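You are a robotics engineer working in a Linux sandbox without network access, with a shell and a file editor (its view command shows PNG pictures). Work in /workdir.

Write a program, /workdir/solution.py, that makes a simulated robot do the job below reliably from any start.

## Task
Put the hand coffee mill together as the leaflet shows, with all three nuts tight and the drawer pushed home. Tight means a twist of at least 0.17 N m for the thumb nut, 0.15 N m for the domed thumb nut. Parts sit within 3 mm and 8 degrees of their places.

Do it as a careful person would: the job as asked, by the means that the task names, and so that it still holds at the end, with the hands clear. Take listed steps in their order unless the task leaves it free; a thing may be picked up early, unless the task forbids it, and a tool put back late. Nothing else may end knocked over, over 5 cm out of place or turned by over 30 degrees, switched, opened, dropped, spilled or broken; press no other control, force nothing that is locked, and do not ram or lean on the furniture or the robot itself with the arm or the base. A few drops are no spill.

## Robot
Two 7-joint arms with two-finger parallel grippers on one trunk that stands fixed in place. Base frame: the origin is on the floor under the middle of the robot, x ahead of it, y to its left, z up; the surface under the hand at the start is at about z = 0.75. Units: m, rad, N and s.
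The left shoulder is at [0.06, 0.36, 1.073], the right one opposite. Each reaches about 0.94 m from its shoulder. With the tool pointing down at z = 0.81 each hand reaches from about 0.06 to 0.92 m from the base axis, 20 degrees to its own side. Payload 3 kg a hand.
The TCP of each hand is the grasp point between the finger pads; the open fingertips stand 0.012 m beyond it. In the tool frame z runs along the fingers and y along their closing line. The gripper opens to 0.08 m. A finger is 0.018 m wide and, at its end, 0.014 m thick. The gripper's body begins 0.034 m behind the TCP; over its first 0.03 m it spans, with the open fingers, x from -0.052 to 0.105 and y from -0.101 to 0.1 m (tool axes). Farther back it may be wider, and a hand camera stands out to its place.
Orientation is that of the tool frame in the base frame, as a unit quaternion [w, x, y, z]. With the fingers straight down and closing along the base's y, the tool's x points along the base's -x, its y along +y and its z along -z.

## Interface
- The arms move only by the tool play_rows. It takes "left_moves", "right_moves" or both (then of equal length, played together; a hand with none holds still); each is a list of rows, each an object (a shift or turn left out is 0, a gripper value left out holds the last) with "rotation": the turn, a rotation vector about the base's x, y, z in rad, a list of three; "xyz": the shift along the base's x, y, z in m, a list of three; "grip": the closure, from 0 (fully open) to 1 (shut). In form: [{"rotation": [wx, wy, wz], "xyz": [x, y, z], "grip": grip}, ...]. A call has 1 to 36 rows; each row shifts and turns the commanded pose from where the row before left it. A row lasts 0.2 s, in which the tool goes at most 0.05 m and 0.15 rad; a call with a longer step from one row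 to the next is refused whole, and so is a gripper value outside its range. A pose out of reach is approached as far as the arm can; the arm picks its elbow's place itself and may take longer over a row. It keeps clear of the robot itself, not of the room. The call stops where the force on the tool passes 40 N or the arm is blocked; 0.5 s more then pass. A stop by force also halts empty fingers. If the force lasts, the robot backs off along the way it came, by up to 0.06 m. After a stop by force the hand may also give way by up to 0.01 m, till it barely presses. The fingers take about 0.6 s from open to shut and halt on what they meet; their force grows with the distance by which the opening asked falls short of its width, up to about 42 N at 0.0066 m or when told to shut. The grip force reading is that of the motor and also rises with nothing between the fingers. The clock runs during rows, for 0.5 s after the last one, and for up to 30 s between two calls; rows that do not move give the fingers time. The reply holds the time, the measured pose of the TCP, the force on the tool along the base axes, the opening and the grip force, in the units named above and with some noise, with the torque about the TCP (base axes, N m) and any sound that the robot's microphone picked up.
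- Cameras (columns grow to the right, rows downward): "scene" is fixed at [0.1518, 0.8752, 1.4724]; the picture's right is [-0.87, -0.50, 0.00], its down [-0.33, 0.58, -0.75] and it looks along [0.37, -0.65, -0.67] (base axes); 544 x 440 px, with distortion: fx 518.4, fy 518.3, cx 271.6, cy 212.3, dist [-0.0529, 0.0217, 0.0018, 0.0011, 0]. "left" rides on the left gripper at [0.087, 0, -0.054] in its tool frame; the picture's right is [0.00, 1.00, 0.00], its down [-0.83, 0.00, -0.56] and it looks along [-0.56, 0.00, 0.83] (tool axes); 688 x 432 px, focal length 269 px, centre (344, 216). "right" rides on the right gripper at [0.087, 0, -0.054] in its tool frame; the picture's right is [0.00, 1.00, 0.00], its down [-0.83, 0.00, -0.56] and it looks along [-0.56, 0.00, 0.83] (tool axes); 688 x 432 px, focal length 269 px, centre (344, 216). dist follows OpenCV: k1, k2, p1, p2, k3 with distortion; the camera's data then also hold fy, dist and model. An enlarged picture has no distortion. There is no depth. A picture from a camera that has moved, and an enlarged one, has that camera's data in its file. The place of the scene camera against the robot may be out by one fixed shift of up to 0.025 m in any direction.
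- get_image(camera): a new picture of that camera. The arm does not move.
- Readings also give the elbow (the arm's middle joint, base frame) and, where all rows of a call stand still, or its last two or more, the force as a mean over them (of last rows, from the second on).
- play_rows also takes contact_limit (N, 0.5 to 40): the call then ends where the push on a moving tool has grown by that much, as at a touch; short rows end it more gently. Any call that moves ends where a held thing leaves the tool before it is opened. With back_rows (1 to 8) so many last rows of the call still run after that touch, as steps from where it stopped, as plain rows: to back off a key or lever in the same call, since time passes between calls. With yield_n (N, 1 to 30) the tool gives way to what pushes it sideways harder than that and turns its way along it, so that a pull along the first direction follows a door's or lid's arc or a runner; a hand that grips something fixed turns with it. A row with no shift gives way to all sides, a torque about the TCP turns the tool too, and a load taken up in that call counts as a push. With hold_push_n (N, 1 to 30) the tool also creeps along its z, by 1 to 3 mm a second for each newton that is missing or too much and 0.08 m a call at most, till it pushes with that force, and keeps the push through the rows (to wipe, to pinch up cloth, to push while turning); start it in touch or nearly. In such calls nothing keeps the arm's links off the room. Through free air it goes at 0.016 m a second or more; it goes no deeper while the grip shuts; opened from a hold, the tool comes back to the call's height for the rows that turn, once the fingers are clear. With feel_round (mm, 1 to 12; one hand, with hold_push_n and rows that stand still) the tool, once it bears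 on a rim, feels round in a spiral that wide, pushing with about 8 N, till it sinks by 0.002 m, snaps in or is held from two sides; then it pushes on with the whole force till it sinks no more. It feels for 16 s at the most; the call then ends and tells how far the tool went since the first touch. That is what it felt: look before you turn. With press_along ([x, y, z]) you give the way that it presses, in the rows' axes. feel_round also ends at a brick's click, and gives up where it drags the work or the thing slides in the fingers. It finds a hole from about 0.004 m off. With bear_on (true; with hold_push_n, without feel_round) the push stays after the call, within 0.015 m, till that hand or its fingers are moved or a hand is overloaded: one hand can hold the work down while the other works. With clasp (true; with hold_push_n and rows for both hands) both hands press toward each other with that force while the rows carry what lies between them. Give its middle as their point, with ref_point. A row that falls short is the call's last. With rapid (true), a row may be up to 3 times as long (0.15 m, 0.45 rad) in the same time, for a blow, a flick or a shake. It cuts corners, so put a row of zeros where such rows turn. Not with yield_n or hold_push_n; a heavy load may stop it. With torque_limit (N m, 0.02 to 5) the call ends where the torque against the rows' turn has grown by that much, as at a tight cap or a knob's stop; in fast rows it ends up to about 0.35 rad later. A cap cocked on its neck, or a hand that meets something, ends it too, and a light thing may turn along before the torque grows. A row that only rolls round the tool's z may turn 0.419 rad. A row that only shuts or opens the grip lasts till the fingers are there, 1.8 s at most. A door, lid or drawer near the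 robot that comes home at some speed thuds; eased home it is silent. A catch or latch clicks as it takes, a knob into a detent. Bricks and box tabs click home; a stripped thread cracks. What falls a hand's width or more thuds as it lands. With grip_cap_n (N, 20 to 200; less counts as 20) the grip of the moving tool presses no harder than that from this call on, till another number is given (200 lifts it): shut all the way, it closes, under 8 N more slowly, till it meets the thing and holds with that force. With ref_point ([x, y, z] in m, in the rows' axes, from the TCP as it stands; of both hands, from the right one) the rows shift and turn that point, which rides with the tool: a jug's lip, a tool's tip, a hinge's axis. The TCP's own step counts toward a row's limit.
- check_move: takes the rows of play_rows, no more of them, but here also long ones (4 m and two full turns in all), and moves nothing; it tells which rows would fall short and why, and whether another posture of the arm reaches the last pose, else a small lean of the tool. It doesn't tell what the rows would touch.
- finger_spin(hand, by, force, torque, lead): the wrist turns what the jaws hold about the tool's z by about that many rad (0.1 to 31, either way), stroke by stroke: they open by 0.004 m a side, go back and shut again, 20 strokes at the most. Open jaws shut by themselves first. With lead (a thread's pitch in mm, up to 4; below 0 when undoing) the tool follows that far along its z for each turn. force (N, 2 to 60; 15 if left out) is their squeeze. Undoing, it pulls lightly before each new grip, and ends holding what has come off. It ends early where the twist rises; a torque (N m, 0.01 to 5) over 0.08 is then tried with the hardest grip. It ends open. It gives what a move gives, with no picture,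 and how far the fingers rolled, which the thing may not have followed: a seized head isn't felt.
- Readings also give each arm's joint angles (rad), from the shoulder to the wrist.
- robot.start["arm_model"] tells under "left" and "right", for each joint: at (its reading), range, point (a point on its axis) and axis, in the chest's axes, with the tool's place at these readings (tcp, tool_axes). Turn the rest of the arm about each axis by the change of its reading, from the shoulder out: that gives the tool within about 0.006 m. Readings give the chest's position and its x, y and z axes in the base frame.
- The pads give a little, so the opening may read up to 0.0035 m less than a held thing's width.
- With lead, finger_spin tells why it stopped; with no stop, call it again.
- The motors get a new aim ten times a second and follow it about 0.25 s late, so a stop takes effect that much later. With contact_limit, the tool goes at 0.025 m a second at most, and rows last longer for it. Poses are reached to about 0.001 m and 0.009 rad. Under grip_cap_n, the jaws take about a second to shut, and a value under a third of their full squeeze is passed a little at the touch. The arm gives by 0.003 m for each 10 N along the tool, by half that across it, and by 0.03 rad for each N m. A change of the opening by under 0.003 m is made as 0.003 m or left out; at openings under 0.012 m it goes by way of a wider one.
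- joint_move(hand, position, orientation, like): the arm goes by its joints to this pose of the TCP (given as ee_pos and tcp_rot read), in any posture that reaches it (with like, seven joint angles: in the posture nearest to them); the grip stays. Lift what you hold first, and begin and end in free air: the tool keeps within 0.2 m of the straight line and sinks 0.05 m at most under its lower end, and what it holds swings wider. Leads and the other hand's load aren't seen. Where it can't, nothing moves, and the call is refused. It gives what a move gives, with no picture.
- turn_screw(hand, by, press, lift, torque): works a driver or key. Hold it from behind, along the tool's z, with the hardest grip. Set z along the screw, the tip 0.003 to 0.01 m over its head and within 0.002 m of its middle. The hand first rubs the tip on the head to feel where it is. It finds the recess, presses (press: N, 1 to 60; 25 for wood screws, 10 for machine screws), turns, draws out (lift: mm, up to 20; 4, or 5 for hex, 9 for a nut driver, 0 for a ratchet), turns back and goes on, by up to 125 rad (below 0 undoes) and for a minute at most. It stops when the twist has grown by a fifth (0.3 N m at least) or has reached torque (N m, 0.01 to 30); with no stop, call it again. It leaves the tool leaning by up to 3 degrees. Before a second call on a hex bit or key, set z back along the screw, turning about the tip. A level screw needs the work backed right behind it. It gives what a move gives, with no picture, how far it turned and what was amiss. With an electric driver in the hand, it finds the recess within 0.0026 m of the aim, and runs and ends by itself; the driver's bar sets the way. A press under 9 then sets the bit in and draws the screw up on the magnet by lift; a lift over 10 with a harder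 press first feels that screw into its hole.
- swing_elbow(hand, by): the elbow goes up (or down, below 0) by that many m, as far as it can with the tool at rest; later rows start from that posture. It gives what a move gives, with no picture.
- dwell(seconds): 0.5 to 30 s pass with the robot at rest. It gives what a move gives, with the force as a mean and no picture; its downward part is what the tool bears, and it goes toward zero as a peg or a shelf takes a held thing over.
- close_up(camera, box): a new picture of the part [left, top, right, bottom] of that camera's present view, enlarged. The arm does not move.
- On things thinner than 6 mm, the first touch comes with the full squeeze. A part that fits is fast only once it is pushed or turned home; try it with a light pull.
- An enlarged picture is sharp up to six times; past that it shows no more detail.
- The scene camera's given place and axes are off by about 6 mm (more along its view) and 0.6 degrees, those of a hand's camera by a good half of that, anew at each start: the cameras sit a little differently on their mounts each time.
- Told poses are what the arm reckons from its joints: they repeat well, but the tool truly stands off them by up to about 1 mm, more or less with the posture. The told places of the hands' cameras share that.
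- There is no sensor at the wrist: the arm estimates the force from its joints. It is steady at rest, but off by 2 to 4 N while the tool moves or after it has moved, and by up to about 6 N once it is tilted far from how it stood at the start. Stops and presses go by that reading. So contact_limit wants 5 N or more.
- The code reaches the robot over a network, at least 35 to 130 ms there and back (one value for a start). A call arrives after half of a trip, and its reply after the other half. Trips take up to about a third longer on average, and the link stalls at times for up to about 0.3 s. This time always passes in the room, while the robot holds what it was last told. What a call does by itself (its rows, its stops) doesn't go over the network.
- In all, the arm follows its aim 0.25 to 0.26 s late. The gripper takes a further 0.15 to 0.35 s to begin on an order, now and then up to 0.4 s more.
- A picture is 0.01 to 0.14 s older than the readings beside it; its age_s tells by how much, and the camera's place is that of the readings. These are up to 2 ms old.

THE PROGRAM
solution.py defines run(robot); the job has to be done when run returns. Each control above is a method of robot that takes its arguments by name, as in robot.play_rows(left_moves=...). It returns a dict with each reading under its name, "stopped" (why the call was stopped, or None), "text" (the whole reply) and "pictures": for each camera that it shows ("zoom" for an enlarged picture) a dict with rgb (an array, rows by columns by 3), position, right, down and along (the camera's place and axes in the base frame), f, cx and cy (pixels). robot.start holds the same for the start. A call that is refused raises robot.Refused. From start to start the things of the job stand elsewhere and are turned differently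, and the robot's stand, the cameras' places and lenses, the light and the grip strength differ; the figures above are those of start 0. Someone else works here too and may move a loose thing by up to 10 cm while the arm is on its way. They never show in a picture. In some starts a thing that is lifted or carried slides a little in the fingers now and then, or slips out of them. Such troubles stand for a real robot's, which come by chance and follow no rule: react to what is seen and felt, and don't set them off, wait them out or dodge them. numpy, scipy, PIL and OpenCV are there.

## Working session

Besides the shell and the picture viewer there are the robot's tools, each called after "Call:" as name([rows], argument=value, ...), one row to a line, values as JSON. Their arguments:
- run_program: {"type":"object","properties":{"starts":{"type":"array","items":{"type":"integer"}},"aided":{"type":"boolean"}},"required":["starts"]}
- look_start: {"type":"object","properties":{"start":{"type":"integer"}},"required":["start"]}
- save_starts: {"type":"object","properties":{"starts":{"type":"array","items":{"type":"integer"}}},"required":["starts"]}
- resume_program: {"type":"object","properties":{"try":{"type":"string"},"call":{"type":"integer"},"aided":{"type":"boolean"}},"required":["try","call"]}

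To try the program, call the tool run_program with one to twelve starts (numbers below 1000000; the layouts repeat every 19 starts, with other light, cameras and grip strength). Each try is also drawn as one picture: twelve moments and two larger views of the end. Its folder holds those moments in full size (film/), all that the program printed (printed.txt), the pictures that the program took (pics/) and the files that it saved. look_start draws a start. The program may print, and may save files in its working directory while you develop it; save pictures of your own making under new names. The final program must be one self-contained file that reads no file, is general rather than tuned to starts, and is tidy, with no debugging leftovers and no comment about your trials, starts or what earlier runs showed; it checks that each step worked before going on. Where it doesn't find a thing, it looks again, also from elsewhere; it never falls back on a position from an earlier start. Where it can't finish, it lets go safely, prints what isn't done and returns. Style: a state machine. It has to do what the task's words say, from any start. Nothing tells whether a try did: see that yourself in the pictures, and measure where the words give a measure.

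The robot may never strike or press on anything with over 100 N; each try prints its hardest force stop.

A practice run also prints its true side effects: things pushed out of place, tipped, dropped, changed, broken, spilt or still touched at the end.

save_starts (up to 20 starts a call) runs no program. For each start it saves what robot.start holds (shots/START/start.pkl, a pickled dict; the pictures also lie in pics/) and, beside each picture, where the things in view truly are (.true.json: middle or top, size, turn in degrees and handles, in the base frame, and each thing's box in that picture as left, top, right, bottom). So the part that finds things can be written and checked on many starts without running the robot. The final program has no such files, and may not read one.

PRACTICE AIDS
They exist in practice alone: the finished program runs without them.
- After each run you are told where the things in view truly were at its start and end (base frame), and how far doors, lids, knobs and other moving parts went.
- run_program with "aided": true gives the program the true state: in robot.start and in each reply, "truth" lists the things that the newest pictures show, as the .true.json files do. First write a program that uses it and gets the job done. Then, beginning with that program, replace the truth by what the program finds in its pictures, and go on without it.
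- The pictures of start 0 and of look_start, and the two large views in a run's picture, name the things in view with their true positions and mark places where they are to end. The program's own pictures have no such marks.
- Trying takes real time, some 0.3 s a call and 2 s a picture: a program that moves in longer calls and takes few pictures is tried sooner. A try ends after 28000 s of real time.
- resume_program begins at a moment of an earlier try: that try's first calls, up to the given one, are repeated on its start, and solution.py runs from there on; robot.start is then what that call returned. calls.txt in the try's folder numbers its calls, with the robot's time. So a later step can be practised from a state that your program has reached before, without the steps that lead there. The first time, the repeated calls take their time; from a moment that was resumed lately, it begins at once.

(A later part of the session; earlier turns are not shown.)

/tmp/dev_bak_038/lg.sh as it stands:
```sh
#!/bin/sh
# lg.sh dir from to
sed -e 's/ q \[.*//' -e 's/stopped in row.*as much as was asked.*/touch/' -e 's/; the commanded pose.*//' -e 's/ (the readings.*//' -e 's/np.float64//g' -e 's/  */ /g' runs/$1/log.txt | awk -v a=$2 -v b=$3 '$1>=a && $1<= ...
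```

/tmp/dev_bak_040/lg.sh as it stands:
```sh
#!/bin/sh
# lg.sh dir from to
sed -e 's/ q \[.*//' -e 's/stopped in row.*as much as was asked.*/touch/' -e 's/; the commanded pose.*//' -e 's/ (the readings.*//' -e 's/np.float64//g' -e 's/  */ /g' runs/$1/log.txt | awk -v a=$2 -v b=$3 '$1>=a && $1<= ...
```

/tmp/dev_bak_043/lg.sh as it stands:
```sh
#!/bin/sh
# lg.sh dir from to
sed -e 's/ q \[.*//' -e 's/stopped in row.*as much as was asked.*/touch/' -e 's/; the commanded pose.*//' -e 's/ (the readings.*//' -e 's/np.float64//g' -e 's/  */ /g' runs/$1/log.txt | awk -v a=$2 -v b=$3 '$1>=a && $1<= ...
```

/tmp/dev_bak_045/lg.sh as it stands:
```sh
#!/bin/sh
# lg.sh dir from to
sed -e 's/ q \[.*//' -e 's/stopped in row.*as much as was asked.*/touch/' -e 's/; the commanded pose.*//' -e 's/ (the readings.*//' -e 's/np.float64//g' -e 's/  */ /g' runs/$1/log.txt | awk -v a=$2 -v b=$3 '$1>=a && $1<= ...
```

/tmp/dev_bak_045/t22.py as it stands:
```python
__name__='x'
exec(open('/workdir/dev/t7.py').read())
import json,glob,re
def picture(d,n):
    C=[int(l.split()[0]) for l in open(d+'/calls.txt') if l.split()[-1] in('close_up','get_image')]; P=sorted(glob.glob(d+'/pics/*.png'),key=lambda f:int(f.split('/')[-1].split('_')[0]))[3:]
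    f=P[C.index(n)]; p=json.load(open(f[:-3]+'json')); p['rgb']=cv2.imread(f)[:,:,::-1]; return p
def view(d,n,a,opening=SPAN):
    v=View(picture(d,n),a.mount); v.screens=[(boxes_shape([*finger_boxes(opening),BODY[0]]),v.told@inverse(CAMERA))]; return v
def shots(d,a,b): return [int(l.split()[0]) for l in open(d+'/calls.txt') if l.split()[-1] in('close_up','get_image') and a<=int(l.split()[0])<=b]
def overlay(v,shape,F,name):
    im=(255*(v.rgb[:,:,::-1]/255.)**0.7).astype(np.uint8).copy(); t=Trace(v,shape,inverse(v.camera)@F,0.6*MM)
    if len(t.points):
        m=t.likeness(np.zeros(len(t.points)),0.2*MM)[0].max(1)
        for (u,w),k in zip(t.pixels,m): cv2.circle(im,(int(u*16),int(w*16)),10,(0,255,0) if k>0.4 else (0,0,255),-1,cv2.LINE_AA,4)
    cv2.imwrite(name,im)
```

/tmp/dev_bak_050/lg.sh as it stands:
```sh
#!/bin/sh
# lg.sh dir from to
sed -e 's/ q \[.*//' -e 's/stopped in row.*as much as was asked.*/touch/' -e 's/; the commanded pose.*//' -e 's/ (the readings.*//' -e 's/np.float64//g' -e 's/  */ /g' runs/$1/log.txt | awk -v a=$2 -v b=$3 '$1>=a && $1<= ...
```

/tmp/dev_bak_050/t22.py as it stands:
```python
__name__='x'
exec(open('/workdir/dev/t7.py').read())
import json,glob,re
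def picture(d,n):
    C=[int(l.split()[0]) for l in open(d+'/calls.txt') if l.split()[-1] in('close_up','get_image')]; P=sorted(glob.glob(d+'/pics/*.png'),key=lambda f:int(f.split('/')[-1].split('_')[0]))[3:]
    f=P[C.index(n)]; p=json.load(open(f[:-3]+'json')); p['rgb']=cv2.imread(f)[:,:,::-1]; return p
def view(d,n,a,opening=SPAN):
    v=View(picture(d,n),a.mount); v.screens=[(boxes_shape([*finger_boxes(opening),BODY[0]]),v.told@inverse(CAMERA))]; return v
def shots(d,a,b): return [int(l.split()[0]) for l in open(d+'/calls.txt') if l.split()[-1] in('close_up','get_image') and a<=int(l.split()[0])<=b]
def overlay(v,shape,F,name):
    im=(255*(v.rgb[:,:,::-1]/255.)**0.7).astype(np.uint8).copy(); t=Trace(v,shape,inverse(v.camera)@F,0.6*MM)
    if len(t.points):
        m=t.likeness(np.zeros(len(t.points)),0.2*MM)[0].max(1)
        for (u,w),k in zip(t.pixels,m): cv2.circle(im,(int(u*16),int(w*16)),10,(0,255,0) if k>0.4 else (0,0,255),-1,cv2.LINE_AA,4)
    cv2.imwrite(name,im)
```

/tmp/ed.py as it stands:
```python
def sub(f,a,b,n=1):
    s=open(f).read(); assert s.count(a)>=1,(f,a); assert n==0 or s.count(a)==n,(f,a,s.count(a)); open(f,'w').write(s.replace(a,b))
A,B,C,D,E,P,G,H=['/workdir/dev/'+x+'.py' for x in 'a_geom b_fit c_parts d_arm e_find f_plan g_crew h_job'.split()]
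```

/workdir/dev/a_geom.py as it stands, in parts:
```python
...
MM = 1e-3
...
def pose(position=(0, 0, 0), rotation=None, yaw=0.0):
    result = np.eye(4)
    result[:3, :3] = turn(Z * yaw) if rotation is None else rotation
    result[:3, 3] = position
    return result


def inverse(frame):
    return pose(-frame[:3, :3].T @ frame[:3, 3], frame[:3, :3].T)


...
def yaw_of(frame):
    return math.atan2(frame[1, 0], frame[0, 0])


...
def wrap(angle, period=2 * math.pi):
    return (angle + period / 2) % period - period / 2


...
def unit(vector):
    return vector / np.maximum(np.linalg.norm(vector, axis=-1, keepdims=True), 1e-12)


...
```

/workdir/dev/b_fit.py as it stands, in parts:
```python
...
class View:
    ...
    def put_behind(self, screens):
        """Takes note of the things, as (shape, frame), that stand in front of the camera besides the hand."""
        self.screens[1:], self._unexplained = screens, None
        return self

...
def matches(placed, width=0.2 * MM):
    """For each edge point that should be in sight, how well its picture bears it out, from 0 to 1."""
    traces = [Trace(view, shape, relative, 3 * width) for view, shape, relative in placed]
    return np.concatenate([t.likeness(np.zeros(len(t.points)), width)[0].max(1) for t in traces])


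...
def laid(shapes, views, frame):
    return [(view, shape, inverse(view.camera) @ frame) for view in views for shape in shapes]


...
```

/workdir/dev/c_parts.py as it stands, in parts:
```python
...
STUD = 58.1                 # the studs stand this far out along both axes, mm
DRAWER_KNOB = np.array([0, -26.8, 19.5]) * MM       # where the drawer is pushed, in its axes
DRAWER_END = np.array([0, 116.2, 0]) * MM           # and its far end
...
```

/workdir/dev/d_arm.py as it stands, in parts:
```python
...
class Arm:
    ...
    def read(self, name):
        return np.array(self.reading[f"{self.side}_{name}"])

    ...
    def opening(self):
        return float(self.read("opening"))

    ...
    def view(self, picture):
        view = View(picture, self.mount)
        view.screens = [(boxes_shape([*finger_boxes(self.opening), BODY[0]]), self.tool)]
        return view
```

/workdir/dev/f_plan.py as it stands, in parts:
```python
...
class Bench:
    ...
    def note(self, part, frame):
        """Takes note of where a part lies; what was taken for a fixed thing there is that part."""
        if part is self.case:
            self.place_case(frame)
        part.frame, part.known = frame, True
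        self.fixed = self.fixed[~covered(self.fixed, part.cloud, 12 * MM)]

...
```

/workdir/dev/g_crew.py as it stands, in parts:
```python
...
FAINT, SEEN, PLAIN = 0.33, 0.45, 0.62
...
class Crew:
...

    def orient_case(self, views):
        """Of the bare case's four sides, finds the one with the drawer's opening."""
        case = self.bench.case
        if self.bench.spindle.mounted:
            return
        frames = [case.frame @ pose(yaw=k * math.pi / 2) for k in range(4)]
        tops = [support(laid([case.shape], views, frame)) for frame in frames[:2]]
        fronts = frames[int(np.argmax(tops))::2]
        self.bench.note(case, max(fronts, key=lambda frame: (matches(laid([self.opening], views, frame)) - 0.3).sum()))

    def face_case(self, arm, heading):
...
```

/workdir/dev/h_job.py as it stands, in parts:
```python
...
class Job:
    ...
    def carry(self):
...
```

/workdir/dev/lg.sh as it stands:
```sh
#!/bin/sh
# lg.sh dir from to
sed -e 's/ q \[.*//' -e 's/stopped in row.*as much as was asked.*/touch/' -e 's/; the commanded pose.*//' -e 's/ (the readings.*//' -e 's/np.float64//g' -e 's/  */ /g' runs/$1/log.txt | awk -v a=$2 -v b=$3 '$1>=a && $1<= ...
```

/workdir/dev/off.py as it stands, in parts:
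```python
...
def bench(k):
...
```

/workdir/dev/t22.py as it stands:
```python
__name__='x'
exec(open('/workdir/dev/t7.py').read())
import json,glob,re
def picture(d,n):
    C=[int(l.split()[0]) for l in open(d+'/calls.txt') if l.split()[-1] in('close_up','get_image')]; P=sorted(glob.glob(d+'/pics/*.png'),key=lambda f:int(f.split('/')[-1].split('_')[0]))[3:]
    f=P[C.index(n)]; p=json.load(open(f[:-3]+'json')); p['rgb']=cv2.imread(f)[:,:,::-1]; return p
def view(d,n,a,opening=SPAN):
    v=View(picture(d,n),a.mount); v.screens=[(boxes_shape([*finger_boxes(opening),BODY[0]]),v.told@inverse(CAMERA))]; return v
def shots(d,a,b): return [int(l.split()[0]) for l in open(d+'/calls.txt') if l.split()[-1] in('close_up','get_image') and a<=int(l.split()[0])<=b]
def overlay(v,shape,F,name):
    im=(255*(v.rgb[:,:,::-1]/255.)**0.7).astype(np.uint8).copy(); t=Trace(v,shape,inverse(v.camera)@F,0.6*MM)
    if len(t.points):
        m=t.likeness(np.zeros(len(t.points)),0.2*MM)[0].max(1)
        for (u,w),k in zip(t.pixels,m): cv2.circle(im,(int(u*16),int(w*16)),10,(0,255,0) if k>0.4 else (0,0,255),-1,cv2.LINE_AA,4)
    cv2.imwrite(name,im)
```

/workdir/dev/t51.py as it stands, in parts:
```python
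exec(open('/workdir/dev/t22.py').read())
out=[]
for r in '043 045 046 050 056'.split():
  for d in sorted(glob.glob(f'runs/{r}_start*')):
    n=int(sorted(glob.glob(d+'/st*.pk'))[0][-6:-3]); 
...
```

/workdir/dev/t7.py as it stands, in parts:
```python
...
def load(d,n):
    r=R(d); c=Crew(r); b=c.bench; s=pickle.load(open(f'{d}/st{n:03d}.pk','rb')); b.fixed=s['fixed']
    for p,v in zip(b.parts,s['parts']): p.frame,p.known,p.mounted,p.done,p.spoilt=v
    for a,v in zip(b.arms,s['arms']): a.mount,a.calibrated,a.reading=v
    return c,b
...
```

```bash
cd /workdir && python3 - <<'EOF'
exec(open('/tmp/ed.py').read())
sub(G,'''    def orient_case(self, views):
        """Of the bare case's four sides, finds the one with the drawer's opening."""
        case = self.bench.case
''','''    def orient_case(self, views):
        """Of the bare case's four sides, finds the one with the drawer's opening. A side that is seen to be shut
        counts against itself; one that is seen at a slant tells nothing, as the grain passes for edges there."""
        def openness(frame):
            eyes = (unit(carry(inverse(frame), view.camera[:3, 3]) - OPENING) for view in views)
            facing = [view for view, eye in zip(views, eyes) if eye[1] < -0.4]
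            return sum((matches(laid([self.opening], [view], frame)) - SEEN).sum() for view in facing)

        case = self.bench.case
''')
sub(G,'''        fronts = frames[int(np.argmax(tops))::2]
        self.bench.note(case, max(fronts, key=lambda frame: (matches(laid([self.opening], views, frame)) - 0.3).sum()))
''','''        self.bench.note(case, max(frames[int(np.argmax(tops))::2], key=openness))
''')
sub(C,'''DRAWER_KNOB = np.array''','''OPENING = np.array([0, -64, 30]) * MM               # the middle of the drawer's opening in the case
DRAWER_KNOB = np.array''')
EOF
grep -n "orient" -A12 dev/z_debug.py | head -40; for s in 149 154 159; do echo == $s; grep -v "call \|move \|sight\|spot\|calib" runs/056_start$s/log.txt | grep -i "setback\|stop\|: " | head; cat runs/056_start$s/printed.txt | tail -5; done
```

```text
53:    log('   orient',fmt(f),'tops',[round(float(support(laid([c.bench.case.shape],views,g))),2) for g in F[:2]],'fronts',[round((matches(laid([c.opening],views,g))-.3).sum()) for g in F])
54:_after(Crew,'orient_case',_ori)
55-_after(Arm,'feel',lambda a,r,t,*x:log('   feel short %.1f'%(r/MM),'F',a.reading[a.side+'_ft_force'],'side',((a.tool[:3,3]-t[:3,3])/MM).round(1)))
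56-_after(Arm,'grip',lambda a,r,o:log('   grip %.1f'%(a.opening/MM),a.reading[a.side+'_finger_force']))
57-_travel=Crew.travel
58-def travel(c,arm,goal,*a):
59-    t0,q0=arm.tool,arm.joints
60-    try: _travel(c,arm,goal,*a)
61-    except Setback as e:
62-        log('   travel:',e,'from',fmt(t0),'h%.2f'%heading_of(t0),q0.round(2).tolist(),'to',fmt(goal),'h%.2f'%heading_of(goal),'now',fmt(arm.tool)); _save(_J[0],'plan'); raise
63-Crew.travel=travel
64-_after(Arm,'wriggle',lambda a,r,t,*x:log('   wriggle short %.1f'%(r/MM),'F',a.reading[a.side+'_ft_force'],'side',((a.tool[:3,3]-t[:3,3])/MM).round(1)))
65-_follow=Arm.follow
66-def follow(a,poses,*x,**k):
== 149
The mill is put together.
== 154
 841.8 c409   SETBACK the second thumb nut does not go home
second thumb nut: the second thumb nut does not go home
The mill is put together.
== 159
 184.7 c67    travel: the part slipped out of the fingers from [661.9 425.6 784.9] y82.7 t162.7 h-1.70 [-0.16, 0.66, -0.0, 1.9, 0.45, 0.72, -2.22] to [379.9 460.5 779.5] y82.6 t162.7 h-1.70 now [481.6 448.3 781.0] y82.8 t162.6
 184.7 c67   SETBACK the part slipped out of the fingers
 615.0 c310   SETBACK the part slipped out of the fingers
 889.2 c461    travel: the part slipped out of the fingers from [488.4 439.0 783.9] y-90.3 t179.7 h1.57 [0.26, 0.36, -0.35, 2.56, 0.46, 0.27, 1.05] to [626.3 309.9 938.7] y-136.9 t179.1 h0.75 now [494.3 434.9 826.5] y-91.9 t179.9
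 889.2 c461   SETBACK the part slipped out of the fingers
case: the part slipped out of the fingers
second thumb nut: the part slipped out of the fingers
domed nut: the part slipped out of the fingers
The mill is put together.
```

```bash
cd /workdir && ls runs/056_start149 | grep -v "^d[0-9]\|^st[0-9]"; ls runs/056_start149/film; sh dev/lg.sh 056_start149 0 3000 200 | grep -i "stopped\|force" | head; grep -n "40 N\|passed\|blocked" runs/056_start149/log.txt | head -5; sh dev/lg.sh 056_start154 690 900 150 | grep -v "call " | head -70
```

```text
calls.txt
film
film.png
log.txt
pics
printed.txt
solution.py
start.pk
tour.pk
00_0s.png
01_24s.png
02_73s.png
03_167s.png
04_221s.png
05_274s.png
06_343s.png
07_448s.png
08_568s.png
09_718s.png
10_896s.png
11_1109s.png
 300.7 c163 call play_rows 5.8s stopped in row 2 (left hand): it sank and bears again, or is held from two sides
 667.8 c369 call play_rows 2.3s stopped in row 8 (left hand): the force on the tool passed its limit at 40 N
200: 667.8 c369    call play_rows 2.3s stopped in row 8 (left hand): the force on the tool passed its limit at 40 N (the readings are from after the stop); the commanded pose is now the measured one  q [0.06, 0.28, 0.09, 2.17, -0.02, 0.7, -0.34]
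 702.8 c357 fit d092 sight_case case met 0.78 d [-1.6 -0.2 -0.8] [-0.1 -0.2 0.4] [648.7 199.3 749.8] y-147.7 t0.2
 702.8 c358 fit d093 match second met 0.77 d [0.5 0.6 0.8] [-0. 0.1 -0. ] rel [-58.8 -58.3 92.6] y147.7 t0.3
 716.4 c363 fit d094 sight_case case met 0.77 d [-0.6 -0.5 0.5] [ 0. -0.1 0.3] [648.1 198.8 750.3] y-147.4 t0.1
 716.4 c364 fit d095 match second met 0.76 d [ 0.2 0.5 -1.3] [-0.2 0. -0. ] rel [-58.5 -58.5 91.3] y147.4 t0.2
 730.1 c369 fit d096 sight_case case met 0.78 d [0.1 0.2 0.1] [-0.1 -0.2 0.6] [648.1 199.0 750.4] y-146.8 t0.2
 730.1 c370 fit d097 match second met 0.78 d [-0.2 0.3 0.4] [ 0. -0.1 0. ] rel [-58.1 -58.4 91.8] y146.8 t0.2
 744.0 c375 fit d098 sight_case case met 0.78 d [-1.2 0.3 -0.2] [-0. -0.2 0.3] [646.9 199.3 750.2] y-146.5 t0.2
 744.0 c376 fit d099 match second met 0.80 d [-0.2 0.1 0.4] [ 0.2 -0.1 0. ] rel [-58.0 -58.3 92.1] y146.5 t0.2
 767.4 c384 fit d100 sight_case case met 0.78 d [-0.9 -0.4 0.2] [ 0. -0.2 0.2] [646.1 198.9 750.5] y-146.3 t0.2
 767.4 c385 fit d101 match second met 0.78 d [-0.3 0.2 -0.2] [ 0.1 -0.1 0. ] rel [-58.0 -58.4 91.9] y146.3 t0.1
 800.0 c395 fit d102 sight_case case met 0.78 d [-1.9 -1. -0.2] [-0. -0.1 0.6] [644.2 197.9 750.3] y-145.7 t0.1
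 800.0 c396 fit d103 match second met 0.75 d [-0. 0.5 -0.2] [-0.2 -0.1 0. ] rel [-58.4 -58.6 91.7] y145.7 t0.2
 829.9 c403 fit d104 sight_case case met 0.77 d [-1.2 1. 0.2] [-0. -0.1 0.3] [643.0 198.9 750.5] y-145.4 t0.1
 829.9 c404 fit d105 match second met 0.78 d [-0.2 0.2 0.2] [ 0.1 -0.1 0. ] rel [-58.0 -58.4 92.0] y145.4 t0.1
 841.8 c409 SETBACK the second thumb nut does not go home
 841.8 c409 RECOVER second thumb nut
 843.1 c410 PLAN second thumb nut
 843.1 c410 TIGHTEN second thumb nut
 845.0 c412 fit d106 sight_case case met 0.68 d [-0.4 -1.1 -0.4] [ 0. -0. 0.8] [642.7 197.8 750.1] y-144.6 t0.0
 845.0 c413 fit d107 match second met 0.76 d [-0.1 0.3 0.2] [ 0.1 -0.1 0. ] rel [-58.2 -58.4 92.2] y144.6 t0.1
 847.5 c415 feel short -0.2 F [0.7, -0.6, -0.3] side [ 0.2 -0.3 -0.2]
 861.3 c420 fit d108 sight_case case met 0.76 d [-1. -0.2 -0.1] [-0. -0.1 0.1] [641.7 197.5 750.0] y-144.5 t0.1
 861.3 c421 fit d109 match second met 0.81 d [-0.2 0.1 -0. ] [ 0.1 -0.1 0. ] rel [-58.0 -58.3 92.1] y144.5 t0.1
 878.6 c427 PLAN second thumb nut
 878.6 c427 move left collar at [681.1 370.1 750.9] y0.0 t0.0 h-2.4>3.0 lean 0.00>0.00 fit cpu 0.6
 878.6 c427 GRASP collar
 882.5 c429 fit d110 match collar met 0.82 d [ 0.2 1.1 -0.4] [ 0. -0. 0.] rel [-133.1 -118.4 0.5] y144.5 t0.1
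 885.0 c431 feel short -0.5 F [1.2, -1.2, 0.4] side [ 0.9 0.2 -0.5]
 889.3 c435 grip 30.6 20.5
 890.2 c437 fit d111 match collar met 0.88 d [-1.7 0.4 0.7] [-0.6 -0.1 -0. ] rel [-132.0 -120.1 21.0] y144.5 t0.5
 890.2 c437 CARRY collar
 893.8 c438 SEAT collar
 893.8 c439 fit d112 match collar met 0.77 d [ 0.1 -0.4 -0.3] [ 0.1 -0.3 0. ] rel [0.2 1.3 175.0] y90.4 t0.4
 893.8 c440 fit d113 sight_case case met 0.91 d [0.7 0.5 0.1] [-0. 0. 0.4] [642.4 198.1 750.1] y-144.1 t0.0
 893.8 c441 square d114 [0.73, 0.72, 0.53, 0.73] True [-0.1 0.2 154.8] y-143.4 t0.0
 899.1 c445 feel short 1.1 F [-0.8, 1.3, 4.6] side [-0.2 -0. 1.1]
```

```bash
cd /workdir && sh dev/lg.sh 056_start149 630 700 170; cat dev/d_arm.py
```

```text
 643.2 c349 call finger_spin 12.6s the twist at the wrist rose to the torque asked for 0.017
 645.2 c351 PLAN second thumb nut
 645.2 c351 move left collar at [566.1 680.7 750.1] y0.0 t0.0 h-0.5>-0.5 lean -0.00>0.00 fit cpu 0.7
 645.2 c351 GRASP collar
 650.3 c353 fit d091 match collar met 0.80 d [-0.1 -1.1 0.8] [-0. -0. 0.] [566.0 679.6 750.9] y0.0 t0.1
 652.8 c355 feel short -0.7 F [0.1, 0.3, 1.2] side [ 0.5 -0.2 -0.7]
 656.8 c359 grip 30.7 38.5
 657.8 c361 fit d092 match collar met 0.82 d [-0.5 0.5 -0.1] [ 0.1 0.2 -0. ] [565.9 680.4 770.5] y0.0 t0.2
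 657.8 c361 CARRY collar
 662.6 c362 SEAT collar
 662.6 c363 fit d093 match collar met 0.77 d [ 0.8 0. -0.1] [ 0.4 -0.2 -0. ] rel [0.1 -0.8 175.7] y-0.1 t0.5
 662.6 c364 fit d094 sight_case case met 0.82 d [-0.5 -0.1 -0.7] [0. 0. 0.1] [617.0 274.9 749.7] y0.7 t0.0
 662.6 c365 square d095 [0.72, 0.72, 0.52, 0.72] True [-0.3 -0.1 154.8] y0.9 t0.0
 667.8 c369 call play_rows 2.3s stopped in row 8 (left hand): the force on the tool passed its limit at 40 N
 667.8 c369 feel short 2.0 F [0.4, 0.7, 3.0] side [0.1 0.3 2. ]
 669.0 c370 grip 40.7 0.0
 670.8 c372 CHECK collar
 670.8 c373 fit d096 sight_case case met 0.84 d [-0.2 0.2 -0.2] [ 0. 0. -0.] [616.8 275.2 749.6] y0.7 t0.0
 670.8 c374 fit d097 match collar met 0.81 d [-0.5 0. 0.4] [0.5 0.1 0. ] rel [-0.5 0.1 142.4] y-0.1 t0.5
 670.8 c374 PLAN collar
 670.8 c374 MEASURE crank
 672.7 c376 fit d098 sight_case case met 0.78 d [ 0.1 0. -0.3] [-0. -0. 0.] [616.8 275.2 749.3] y0.7 t0.0
 672.7 c377 square d099 [0.65, 0.65, 0.5, 0.65] True [0.0 -0.4 154.9] y0.1 t0.0
 672.7 c377 PLAN crank
 672.7 c377 move left crank at [488.4 302.7 749.9] y108.3 t0.0 h-2.8>1.9 lean 0.00>-0.00 to [358.4 426.3 750.0] y18.3 t0.0 cpu 4.5
 672.7 c377 GRASP crank
 682.2 c379 fit d100 match crank met 0.07 d [ 1.6 -0.6 0.3] [ 0. -0. 1.7] rel [-126.5 28.6 0.9] y109.2 t0.0
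 682.2 c379 fit d101 match crank met 0.07 d [-3.1 -0.1 -0.5] [ 0.1 -0. 2.8] rel [-131.1 29.1 0.1] y110.3 t0.1
 682.2 c379 PLAN crank
 682.2 c379 FIND crank
 691.9 c383 make_out d102 crank met 0.62 ev 471 [488.4 302.7 749.9] y108.3 t0.0 -> [445.7 355.8 750.1] y116.5 t0.7


# --------------------------------------------------------------------------- the arms

DOWN = np.diag([-1.0, 1.0, -1.0])
CAMERA = pose((0.0866, 0, -0.0539), turn(-Y * 0.5975) @ turn(Z * math.pi / 2))
SPAN = 0.08                 # the widest opening
HIGH_UP = TABLE + 0.36      # the height from which on a hand may swing freely
TOUCH, FIRM = 8, 25         # the push, in N, at which a guarded move stops, and one that is to shift the mill

# The hand as boxes (lowest corner, highest corner) in the tool's axes, and the wrist behind it as a rod.
BODY = np.array([[(-22, -101, -60), (22, 101, -34)], [(-32, -104, -125), (32, 104, -60)],
                 [(-52, -25, -90), (-22, 25, -45)]]) * MM
CAMERA_BOXES = np.array([[(70, -16, -72), (106, 16, -35)], [(22, -8, -100), (70, 8, -62)]]) * MM
HULL = np.vstack([BODY, CAMERA_BOXES])
HULL_CORNERS = np.vstack([list(product(*box.T)) for box in HULL])
FINGER = np.array([[(-9.3, 0, -6.6), (9.3, 14.5, 12)], [(-10.5, 7, -16), (10.5, 21, -6.6)],
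                   [(-10.8, 12, -34), (10.8, 28, -16)]]) * MM
WRIST = (-0.15 * Z, -0.23 * Z, 0.052)


class Dropped(Setback):
    """What the hand held has left it."""


class Refused(Setback):
    """The robot would not take a call."""


class Blocked(Setback):
    """An arm was stopped on its way."""


def stance(position, heading, lean=0.0):
    """A tool pose with a level closing line. With heading 0 the camera is on the robot's side of the hand;
    a lean above 0 raises the camera."""
    return pose(position, turn(Z * heading) @ turn(Y * lean) @ DOWN)


def heading_of(tool):
    return math.atan2(-tool[0, 1], tool[1, 1])


def tip_drop(lean):
    """How far the lowest corner of a finger lies under the TCP."""
    return (12 * math.cos(lean) + 8 * abs(math.sin(lean))) * MM


def underside(tool):
    """The height of the highest surface that the hand can work on in this pose."""
    tips = tool[2, 3] - tip_drop(math.atan2(tool[2, 0], -tool[2, 2]))
    return min(tips + 1.5 * MM, carry(tool, HULL_CORNERS)[:, 2].min() - 4 * MM)


def finger_boxes(opening):
    finger = FINGER + Y * opening / 2
    return np.vstack([finger, np.sort(finger * (1, -1, 1), axis=1)])


def boxes_shape(boxes):
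    shape = Shape(3.0)
    for box in boxes:
        shape.box(*box.T / MM, edges=False)
    return shape


def gap_to_boxes(points, boxes, enough=0.03):
    """The least distance from any of the points to any of the boxes, up to enough; below 0 inside one."""
    points = points[((points > boxes[:, 0].min(0) - enough) & (points < boxes[:, 1].max(0) + enough)).all(1)]
    for low, high in boxes:
        out = np.maximum(low - points, points - high)
        inmost = np.maximum(np.maximum(out[:, 0], out[:, 1]), out[:, 2])
        near = inmost < enough
        gaps = np.linalg.norm(np.maximum(out[near], 0), axis=1) + np.minimum(inmost[near], 0)
        enough = gaps.min(initial=enough)
    return enough


def gap_to_rod(points, a, b, radius):
    share = np.clip((points - a) @ (b - a) / ((b - a) @ (b - a) + 1e-12), 0, 1)
    return np.linalg.norm(points - a - np.outer(share, b - a), axis=1).min(initial=1.0) - radius


def room(tool, opening, cloud, finger_weight=3):
    """How near the hand comes to the table and to a cloud; a gap at the fingers counts for more."""
    cloud = cloud[cloud[:, 2] > min(tool[2, 3], carry(tool, HULL_CORNERS)[:, 2].min()) - 0.045]
    cloud = carry(inverse(tool), cloud[((cloud - carry(tool, -0.1 * Z)) ** 2).sum(1) < 0.22 ** 2])
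    return min(finger_weight * gap_to_boxes(cloud, finger_boxes(opening)), gap_to_boxes(cloud, HULL),
               gap_to_rod(cloud, *WRIST), carry(tool, HULL_CORNERS)[:, 2].min() - TABLE)


def between(start, end, swing=None, stride=0.04):
    """Poses along a straight way, the last of them its end; swing is the change of heading."""
    if swing is None:
        swing = wrap(heading_of(end) - heading_of(start))
    shift, rest = end[:3, 3] - start[:3, 3], turn_between(start, turn(-Z * swing) @ end[:3, :3])
    count = math.ceil(max(np.linalg.norm(shift) / stride, (abs(swing) + np.linalg.norm(rest)) / 0.135, 1))
    return [pose(start[:3, 3] + s * shift, turn(Z * s * swing) @ turn(s * rest) @ start[:3, :3])
            for s in np.arange(1, count + 1) / count]


class Arm:
    """One arm: its readings, its joints' geometry, its camera, and the calls that move it."""

    def __init__(self, robot, side):
        self.robot, self.side = robot, side
        self.reading = robot.start
        model = robot.start["arm_model"][side]
        chest = pose(robot.start["chest position"], np.array(robot.start["chest axes"]).T)
        self.rest, self.limits = np.array(model["at"]), np.array(model["range"])
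        self.pivots, self.axes = carry(chest, model["point"]), unit(np.array(model["axis"]) @ chest[:3, :3].T)
        self.handed = np.sign(self.axes[0, 2])      # the two arms are mirror images
        self.tool_at_rest = self.tool
        self.parking = stance((0.35, 0.55 if side == "left" else -0.45, 1.15), 0)
        self.mount = np.eye(4)          # the camera's true pose in the axes of its told pose
        self.calibrated = False
        self.white = self.view(robot.start["pictures"][side]).white

    # ---- readings

    def read(self, name):
        return np.array(self.reading[f"{self.side}_{name}"])

    @property
    def tool(self):
        w, x, y, z = self.read("tcp_rot")
        return pose(self.read("ee_pos"), Rotation.from_quat([x, y, z, w]).as_matrix())

    @property
    def joints(self):
        return self.read("joint angles")

    @property
    def opening(self):
        return float(self.read("opening"))

    # ---- geometry

    def links(self, joints):
        """The tool's pose, and each joint's place and axis, at these angles."""
        rotation, shift, pivots, axes = np.eye(3), np.zeros(3), [], []
        for pivot, axis, angle in zip(self.pivots, self.axes, joints - self.rest):
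            pivots.append(rotation @ pivot + shift)
            axes.append(rotation @ axis)
            rotation = rotation @ turn(axis * angle)
            shift = pivots[-1] - rotation @ pivot
        return pose(shift, rotation) @ self.tool_at_rest, np.array(pivots), np.array(axes)

    def bearing(self, position):
        x, y, _ = position - self.pivots[0]
        return math.atan2(y, x)

    def stretch(self, tool):
        """From the shoulder to the wrist, at a tool pose."""
        return carry(tool, -0.207 * Z) - self.pivots[0]

    def within_reach(self, tool, *reached):
        """A tool pose, drawn toward the shoulder if it stretches the arm both far and more than some others do."""
        out, most = self.stretch(tool), max([0.79, *(np.linalg.norm(self.stretch(one)) for one in reached)])
        return shifted(tool, -unit(out) * max(np.linalg.norm(out) - most, 0))

    def aloft(self, tool):
        """A tool pose brought to the height of the shoulder, at an easy distance from it."""
        out = (tool[:3, 3] - self.pivots[0]) * (1, 1, 0)
        return pose(self.pivots[0] + unit(out) * np.clip(np.linalg.norm(out), 0.42, 0.55) + Z * 0.04, tool[:3, :3])

    def course(self, goal, swing, righted=False):
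        """Poses that lead to a goal with this change of heading; if righted, the hand points straight down between."""
        if not righted:
            return between(self.tool, goal, swing, 0.03)
        here, there = (self.within_reach(stance(tool[:3, 3], heading_of(tool))) for tool in (self.tool, goal))
        legs = (self.tool, here, 0), (here, there, swing), (there, goal, 0)
        return [tool for leg in legs for tool in between(*leg, 0.03)]

    def slack(self, joints):
        """How far the joints are from their limits, and the elbow from being straight."""
        return min((joints - self.limits[:, 0]).min(), (self.limits[:, 1] - joints).min(), joints[3] - 0.5)

    def droop(self, joints):
        """By what angle the elbow has swung from its highest place round the line from shoulder to wrist."""
        shoulder, elbow, wrist = self.links(joints)[1][[0, 3, 4]]
        return math.acos(np.clip(unit(np.cross(wrist - shoulder, Z)) @ unit(np.cross(wrist - shoulder, elbow - shoulder)), -1, 1))

    def comfortable(self, joints):
        """Whether the elbow is up, and the wrist has not flipped over to where it has little range."""
        return self.droop(joints) < 0.7 and abs(joints[2]) < 1.1 and not (abs(joints[4]) > 1.9 and joints[5] < 0)

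    def _approach(self, target, joints, upright=0.0):
        """The joint angles one least step nearer to a tool pose, and how far off the tool was before it."""
        tool, pivots, axes = self.links(joints)
        error = np.r_[target[:3, 3] - tool[:3, 3], 0.3 * turn_between(tool, target)]
        jacobian = np.vstack([np.cross(axes, tool[:3, 3] - pivots).T, 0.3 * axes.T])
        wish = -upright * joints * (np.arange(7) == 2)
        step = wish + jacobian.T @ np.linalg.solve(jacobian @ jacobian.T + 1e-5 * np.eye(6), error - jacobian @ wish)
        return joints + step / max(1, np.abs(step).max() / 0.5), np.linalg.norm(error)

    def solve(self, target):
        """Joint angles for a tool pose, elbow up and well inside the limits; None if there are none."""
        out = self.stretch(target)
        if np.linalg.norm(out) > 0.81:
            return None
        bearing, middle = math.atan2(out[1], out[0]), self.limits[6].mean()
        joints = np.array([self.handed * bearing, 0.2, 0, 2.0, 0, 1.0, self.handed * (bearing - heading_of(target))])
        for count in range(16):
            joints, error = self._approach(target, joints, 0.5)
            if count > 2 and error < 0.5 * MM:
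                joints[6] = middle + wrap(joints[6] - middle)
                return joints if self.slack(joints) > 0.2 and abs(joints[2]) < 0.7 and abs(joints[4]) < 1.7 else None
        return None

    def track(self, poses):
        """The joint angles that the arm will take along these poses; None if it cannot follow them freely."""
        joints = self.joints
        track = [joints]
        least = min(0.06, self.slack(joints) - 0.02)
        for target in poses:
            for _ in range(7):
                joints, error = self._approach(target, joints)
                if error < 2 * MM:
                    break
            if error > 2 * MM or self.slack(joints) < least:
                return None
            track.append(joints)
        return track

    def forearm(self, joints):
        """The forearm as rods (one end, other end, radius); it meets the wrist from one side."""
        _, pivots, axes = self.links(joints)
        wrist, back, side = pivots[4], -self.handed * axes[4], self.handed * axes[5]
        return [(wrist, wrist + 0.08 * side, 0.052), (wrist + 0.085 * side, wrist + 0.06 * side + 0.2 * back, 0.042),
                (wrist + 0.23 * back, pivots[3], 0.066)]

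    def forearm_room(self, joints, cloud):
        cloud = cloud[cloud[:, 2] > TABLE + 0.04][::3]
        return min(min(gap_to_rod(cloud, a, b, radius), min(a[2], b[2]) - radius - TABLE - 0.04)
                   for a, b, radius in self.forearm(joints))

    def cloud(self, tool, joints, opening):
        """Points over the hand, the wrist and the forearm."""
        ball = unit(np.array([way for way in product((-2, -1, 0, 1, 2), repeat=3) if max(np.abs(way)) == 2]))
        rods = [(carry(tool, WRIST[0]), carry(tool, WRIST[1]), WRIST[2]), *self.forearm(joints)]
        balls = [centre + radius * ball for a, b, radius in rods for centre in np.linspace(a, b, 5)]
        return np.vstack([carry(tool, boxes_shape([*finger_boxes(opening), *HULL]).cloud), *balls])

    # ---- calls

    def call(self, name, **arguments):
        try:
            reply = getattr(self.robot, name)(**arguments)
        except self.robot.Refused as refusal:
            raise Refused(f"{name} was refused: {refusal}")
        if f"{self.side}_ee_pos" in reply:
            self.reading = reply
        if "left the tool" in (reply.get("stopped") or ""):
            raise Dropped("the part slipped out of the fingers")
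        return reply

    def play(self, rows, guard=None):
        """Plays rows. With a guard (N) a touch ends them quietly; otherwise any stop is a setback."""
        options = {"contact_limit": guard} if guard else {}
        for i in range(0, len(rows), 36):
            stopped = self.call("play_rows", **{f"{self.side}_moves": rows[i:i + 36]}, **options)["stopped"]
            if stopped and guard:
                return
            if stopped:
                raise Blocked(f"the {self.side} arm was stopped: {stopped}")

    def follow(self, poses, opening=None, guard=None):
        poses = [self.tool, *poses]
        rows = [{"xyz": (b[:3, 3] - a[:3, 3]).tolist(), "rotation": turn_between(a, b).tolist()}
                for a, b in zip(poses[:-1], poses[1:])]
        if opening is not None:
            rows = rows or [{}]
            rows[len(rows) // 3].update(self.grip_row(opening))
        self.play(rows, guard)

    def retrace(self, trail):
        """Goes back along the poses on which the arm has got stuck, as it does near the robot's own body."""
        gaps = [apart(tool, self.tool) + 0.2 * np.linalg.norm(turn_between(tool, self.tool)) for tool in trail]
        back = trail[:max(np.argmin(gaps), 1)][::-1]
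        self.follow(between(self.tool, back[0]) + back[1:])
        self.raise_elbow()

    def go(self, target):
        self.follow(between(self.tool, target, stride=0.02))

    def shift(self, shift):
        self.go(shifted(self.tool, shift))

    def settle(self, target):
        """Goes to a pose nearby and takes up what the arm falls short of it."""
        for _ in range(3):
            if apart(self.tool, target) > 0.25 * MM or np.linalg.norm(turn_between(self.tool, target)) > 0.005:
                self.go(target)

    def feel(self, target, guard=TOUCH):
        """Goes slowly to a pose, or till it touches something; returns how far it fell short."""
        way = unit(target[:3, 3] - self.tool[:3, 3])
        self.follow(between(self.tool, target, stride=5 * MM), guard=guard)
        return (target[:3, 3] - self.tool[:3, 3]) @ way

    def wriggle(self, target, way):
        """Presses along a way and feels round till the load sinks in; returns how far it then is from a pose."""
        self.call("play_rows", **{f"{self.side}_moves": [{}, {}]}, hold_push_n=TOUCH, feel_round=3, press_along=way.tolist())
        return (target[:3, 3] - self.tool[:3, 3]) @ way

    def mimic(self, postures):
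        """Leads the tool along the poses that it has as the joints go evenly from one of some postures to the next."""
        postures, offset = [self.joints, *postures], inverse(self.links(self.joints)[0]) @ self.tool
        legs = (np.linspace(a, b, math.ceil(np.abs(b - a).sum() / 0.06) + 1)[1:] for a, b in zip(postures, postures[1:]))
        self.follow([self.links(joints)[0] @ offset for leg in legs for joints in leg])

    def hoist(self):
        """Takes the TCP straight up by the shoulder and the elbow alone, which it can with the wrist at a limit."""
        postures, start = [self.joints], self.links(self.joints)[0]
        for rise in np.arange(0.015, HIGH_UP - self.tool[2, 3], 0.015):
            tool, pivots, axes = self.links(postures[-1])
            jacobian = np.cross(axes, tool[:3, 3] - pivots).T * (np.arange(7) < 4)
            postures.append(postures[-1] + np.linalg.pinv(jacobian) @ ((start - tool)[:3, 3] + Z * rise))
        self.mimic(postures[1:])

    def change_posture(self, target):
        """Takes the hand high over everything, and there by the joints to a pose that it can reach. Where the robot
        finds no way itself, the wrist is first bent to its usual side."""
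        self.hoist()
        joints, (x, y, z, w) = self.solve(target), Rotation.from_matrix(target[:3, :3]).as_quat().tolist()
        try:
            self.call("joint_move", hand=self.side, position=target[:3, 3].tolist(), orientation=[w, x, y, z],
                      like=joints.tolist())
        except Refused:
            self.mimic([np.where(np.arange(7) == 5, max(self.joints[5], 0.7), self.joints), joints])

    def raise_elbow(self):
        if self.droop(self.joints) > 0.35:
            self.call("swing_elbow", hand=self.side, by=0.3)

    def stroke_rows(self, sweep, width, opening):
        """Rows that grip a knurled head as hard as the fingers can, turn it clockwise, let go and turn back."""
        count = math.ceil(sweep / 0.38)
        there, back = ([{"rotation": [0, 0, way * sweep / count]}] * count for way in (-1, 1))
        return [self.grip_row(width - 7 * MM), *there, self.grip_row(opening), *back]

    def withstands(self, torque):
        """Whether the knurled head between the fingers takes this twist without turning on."""
        reply = self.call("finger_spin", hand=self.side, by=0.7, force=60, torque=torque, lead=PITCH / MM)
        if reply["stopped"] and "torque asked" not in reply["stopped"]:
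            raise Setback(f"the stroke was stopped: {reply['stopped']}")
        return bool(reply["stopped"]) and abs(reply["fingers rolled"]) < 0.3

    @staticmethod
    def grip_row(opening):
        return {"grip": float(np.clip(1 - opening / SPAN, 0, 1))}

    def grip(self, opening):
        self.play([self.grip_row(opening)])

    def look(self, points=None):
        """A picture of the hand's camera, enlarged round the points if there are any."""
        if points is None:
            picture = self.call("get_image", camera=self.side)["pictures"][self.side]
        else:
            lens = self.robot.start["pictures"][self.side]
            size = np.array(lens["rgb"].shape[1::-1])
            seen = carry(inverse(self.tool @ CAMERA @ self.mount), points)
            pixels = [lens["cx"], lens["cy"]] + lens["f"] * seen[:, :2] / np.maximum(seen[:, 2:], 0.01)
            pixels = np.clip(pixels, 0, size)
            half = size / 2 * np.clip((np.ptp(pixels, axis=0) / size).max(), 1 / 6, 0.99)
            middle = np.clip((pixels.min(0) + pixels.max(0)) / 2, half, size - half)
            box = [int(round(edge)) for edge in (*(middle - half), *(middle + half))]
            picture = self.call("close_up", camera=self.side, box=box)["pictures"]["zoom"]
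        return self.view(picture)

    def view(self, picture):
        view = View(picture, self.mount)
        view.screens = [(boxes_shape([*finger_boxes(self.opening), BODY[0]]), self.tool)]
        return view
```

View /workdir/runs/056_start149/film.png

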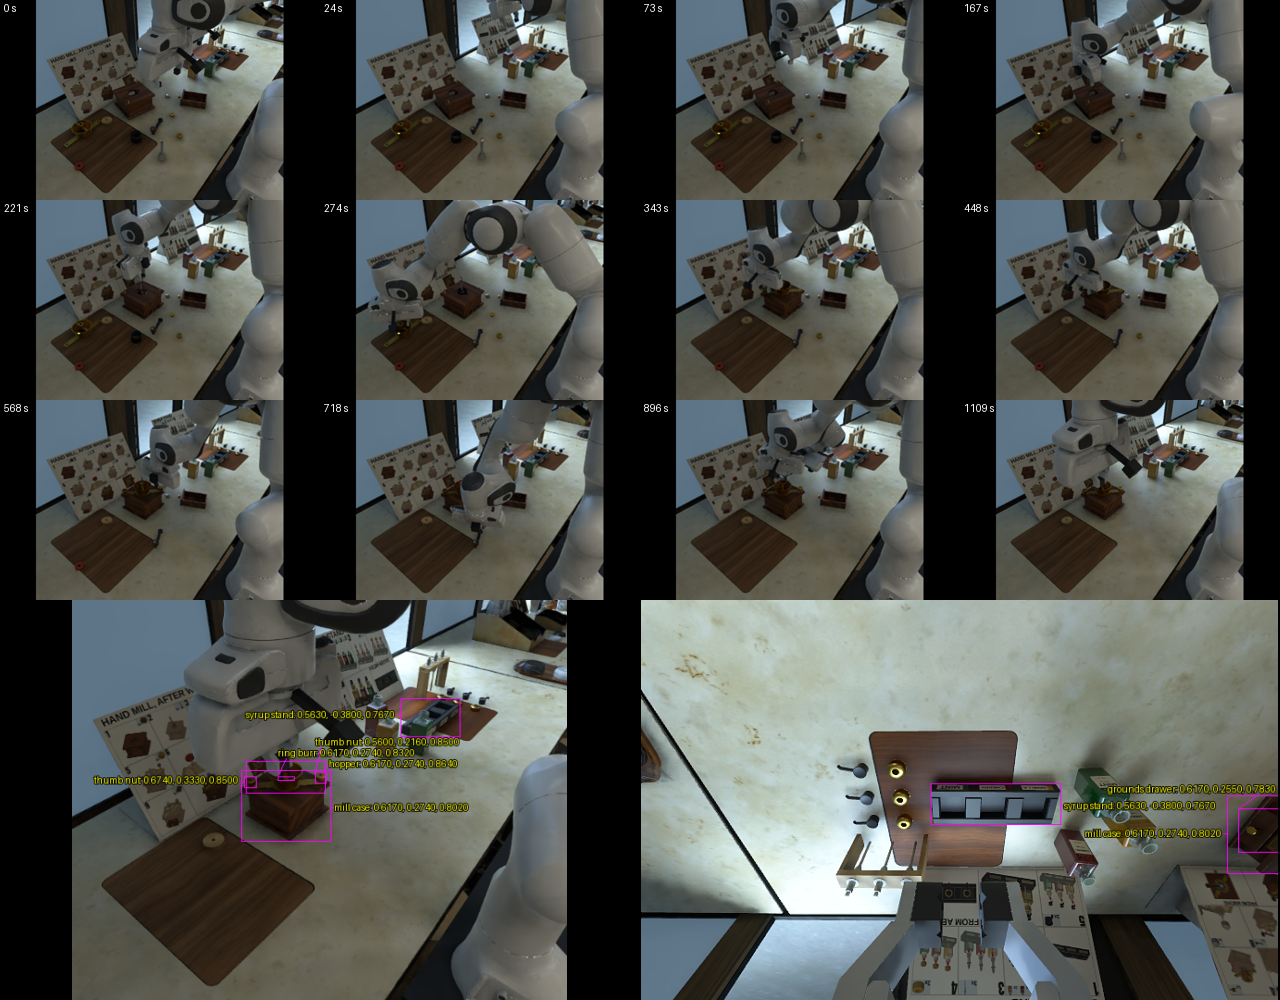

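```bash
cd /workdir && cat dev/t9.py; cat > dev/t52.py <<'EOF'
exec(open('/workdir/dev/t22.py').read())
for r in '043 045 046 050 056'.split():
  for d in sorted(glob.glob(f'runs/{r}_start*')):
    n=int(sorted(glob.glob(d+'/st*.pk'))[0][-6:-3]); 
    if n<45: continue
    c,b=load(d,n); F=b.case.frame
    if d.endswith('148'): F=F@pose(yaw=math.pi)
    S=shots(d,0,n); V=[view(d,k,b.left) for k in S[:18:3]+S[18:22]]
    for v in V: v.put_behind([(b.case.shape,F)])
    res=[]
    for k in range(4):
        b.case.frame=F@pose(yaw=k*math.pi/2); c.orient_case(V); res.append(round(math.degrees(wrap(yaw_of(b.case.frame)-yaw_of(F)))))
    print(d[5:],res,end='; ',flush=True)
EOF
OMP_NUM_THREADS=1 python3 dev/t52.py
```

```text
__name__='x'; exec(open('/workdir/dev/mock.py').read())
SETBACKS_A_STEP=1
_s=Arm.swing_to
def sw(a,t):
    import sys
    if sys._getframe(2).f_locals.get('hold'): print('  JM with load',sys._getframe(2).f_locals['hold'].part.name,a.side)
    _s(a,t)
Arm.swing_to=sw
_p=Job.plan
def plan(j):
    r=_p(j)
    if r is State.GRASP and not j.move.fitting: print('   ',j.step.name,':',j.move.hold.arm.side,j.move.hold.part.name,fmt(j.move.hold.part.frame)[:-10],'->',fmt(j.move.goal)[:-10])
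    return r
Job.plan=plan
_b=Job.bring
def bring(j,tool):
    h=j.crew.hold; d=list(islice(j.bench.detours(h,tool),1)); zs=[]; m=h.arm.robot; w=m.watch
    def watch(n,T,q): w(n,T,q); zs.append(lowest(h.part.shape,T@inverse(h.grip))-TABLE)
    m.watch=watch
    try: _b(j,tool)
    finally: m.watch=w
    if h.part.name=='drawer' or (d and h.part not in j.bench.nuts): print('    carry',h.part.name,'detour' if d else 'straight','top %.0f'%(max(zs)/MM))
Job.bring=bring
for k in map(int,sys.argv[1:]):
    try: dry(k)
    except AssertionError as e: print('ASSERT',k,e)

043_start104 [0, 0, 0, 0]; 043_start105 [0, 0, 0, 0]; 043_start106 [0, 0, 0, 0]; 043_start108 [0, 0, 0, 0]; 043_start109 [0, 0, 0, 0]; 043_start110 [0, 0, 0, 0]; 043_start111 [0, 0, 0, 0]; 043_start112 [0, 0, 0, 0]; 043_start113 [0, 0, 0, 0]; 045_start114 [0, 0, 0, 0]; 045_start115 [0, 0, 0, 0]; 045_start116 [0, 0, 0, 0]; 045_start117 [0, 0, 0, 0]; 045_start118 [0, 0, 0, 0]; 045_start119 [0, 0, 0, 0]; 045_start120 [0, 0, 0, 0]; 045_start121 [0, 0, 0, 0]; 045_start122 [0, 0, 0, 0]; 045_start123 [0, 0, 0, 0]; 046_start124 [0, 0, 0, 0]; 046_start125 [0, 0, 0, 0]; 046_start126 [0, 0, 0, 0]; 046_start127 [0, 0, 0, 0]; 046_start128 [0, 0, 0, 0]; 046_start129 [0, 0, 0, 0]; 046_start130 [0, 0, 0, 0]; 046_start131 [0, 0, 0, 0]; 046_start132 [0, 0, 0, 0]; 046_start133 [0, 0, 0, 0]; 046_start134 [0, 0, 0, 0]; 046_start135 [0, 0, 0, 0]; 050_start136 [0, 0, 0, 0]; 050_start137 [0, 0, 0, 0]; 050_start138 [0, 0, 0, 0]; 050_start139 [0, 0, 0, 0]; 050_start140 [0, 0, 0, 0]; 050_start141 [0, 0, 0, 0]; 050_start142 [0, 0, 0, 0]; 050_start143 [0, 0, 0, 0]; 050_start144 [0, 0, 0, 0]; 050_start145 [0, 0, 0, 0]; 050_start146 [0, 0, 0, 0]; 050_start147 [0, 0, 0, 0]; 056_start148 [0, 0, 0, 0]; 056_start149 [0, 0, 0, 0]; 056_start150 [0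, 0, 0, 0]; 056_start151 [0, 0, 0, 0]; 056_start152 [0, 0, 0, 0]; 056_start153 [0, 0, 0, 0]; 056_start154 [0, 0, 0, 0]; 056_start155 [0, 0, 0, 0]; 056_start156 [0, 0, 0, 0]; 056_start157 [0, 0, 0, 0]; 056_start158 [0, 0, 0, 0]; 056_start159 [0, 0, 0, 0]; 
```

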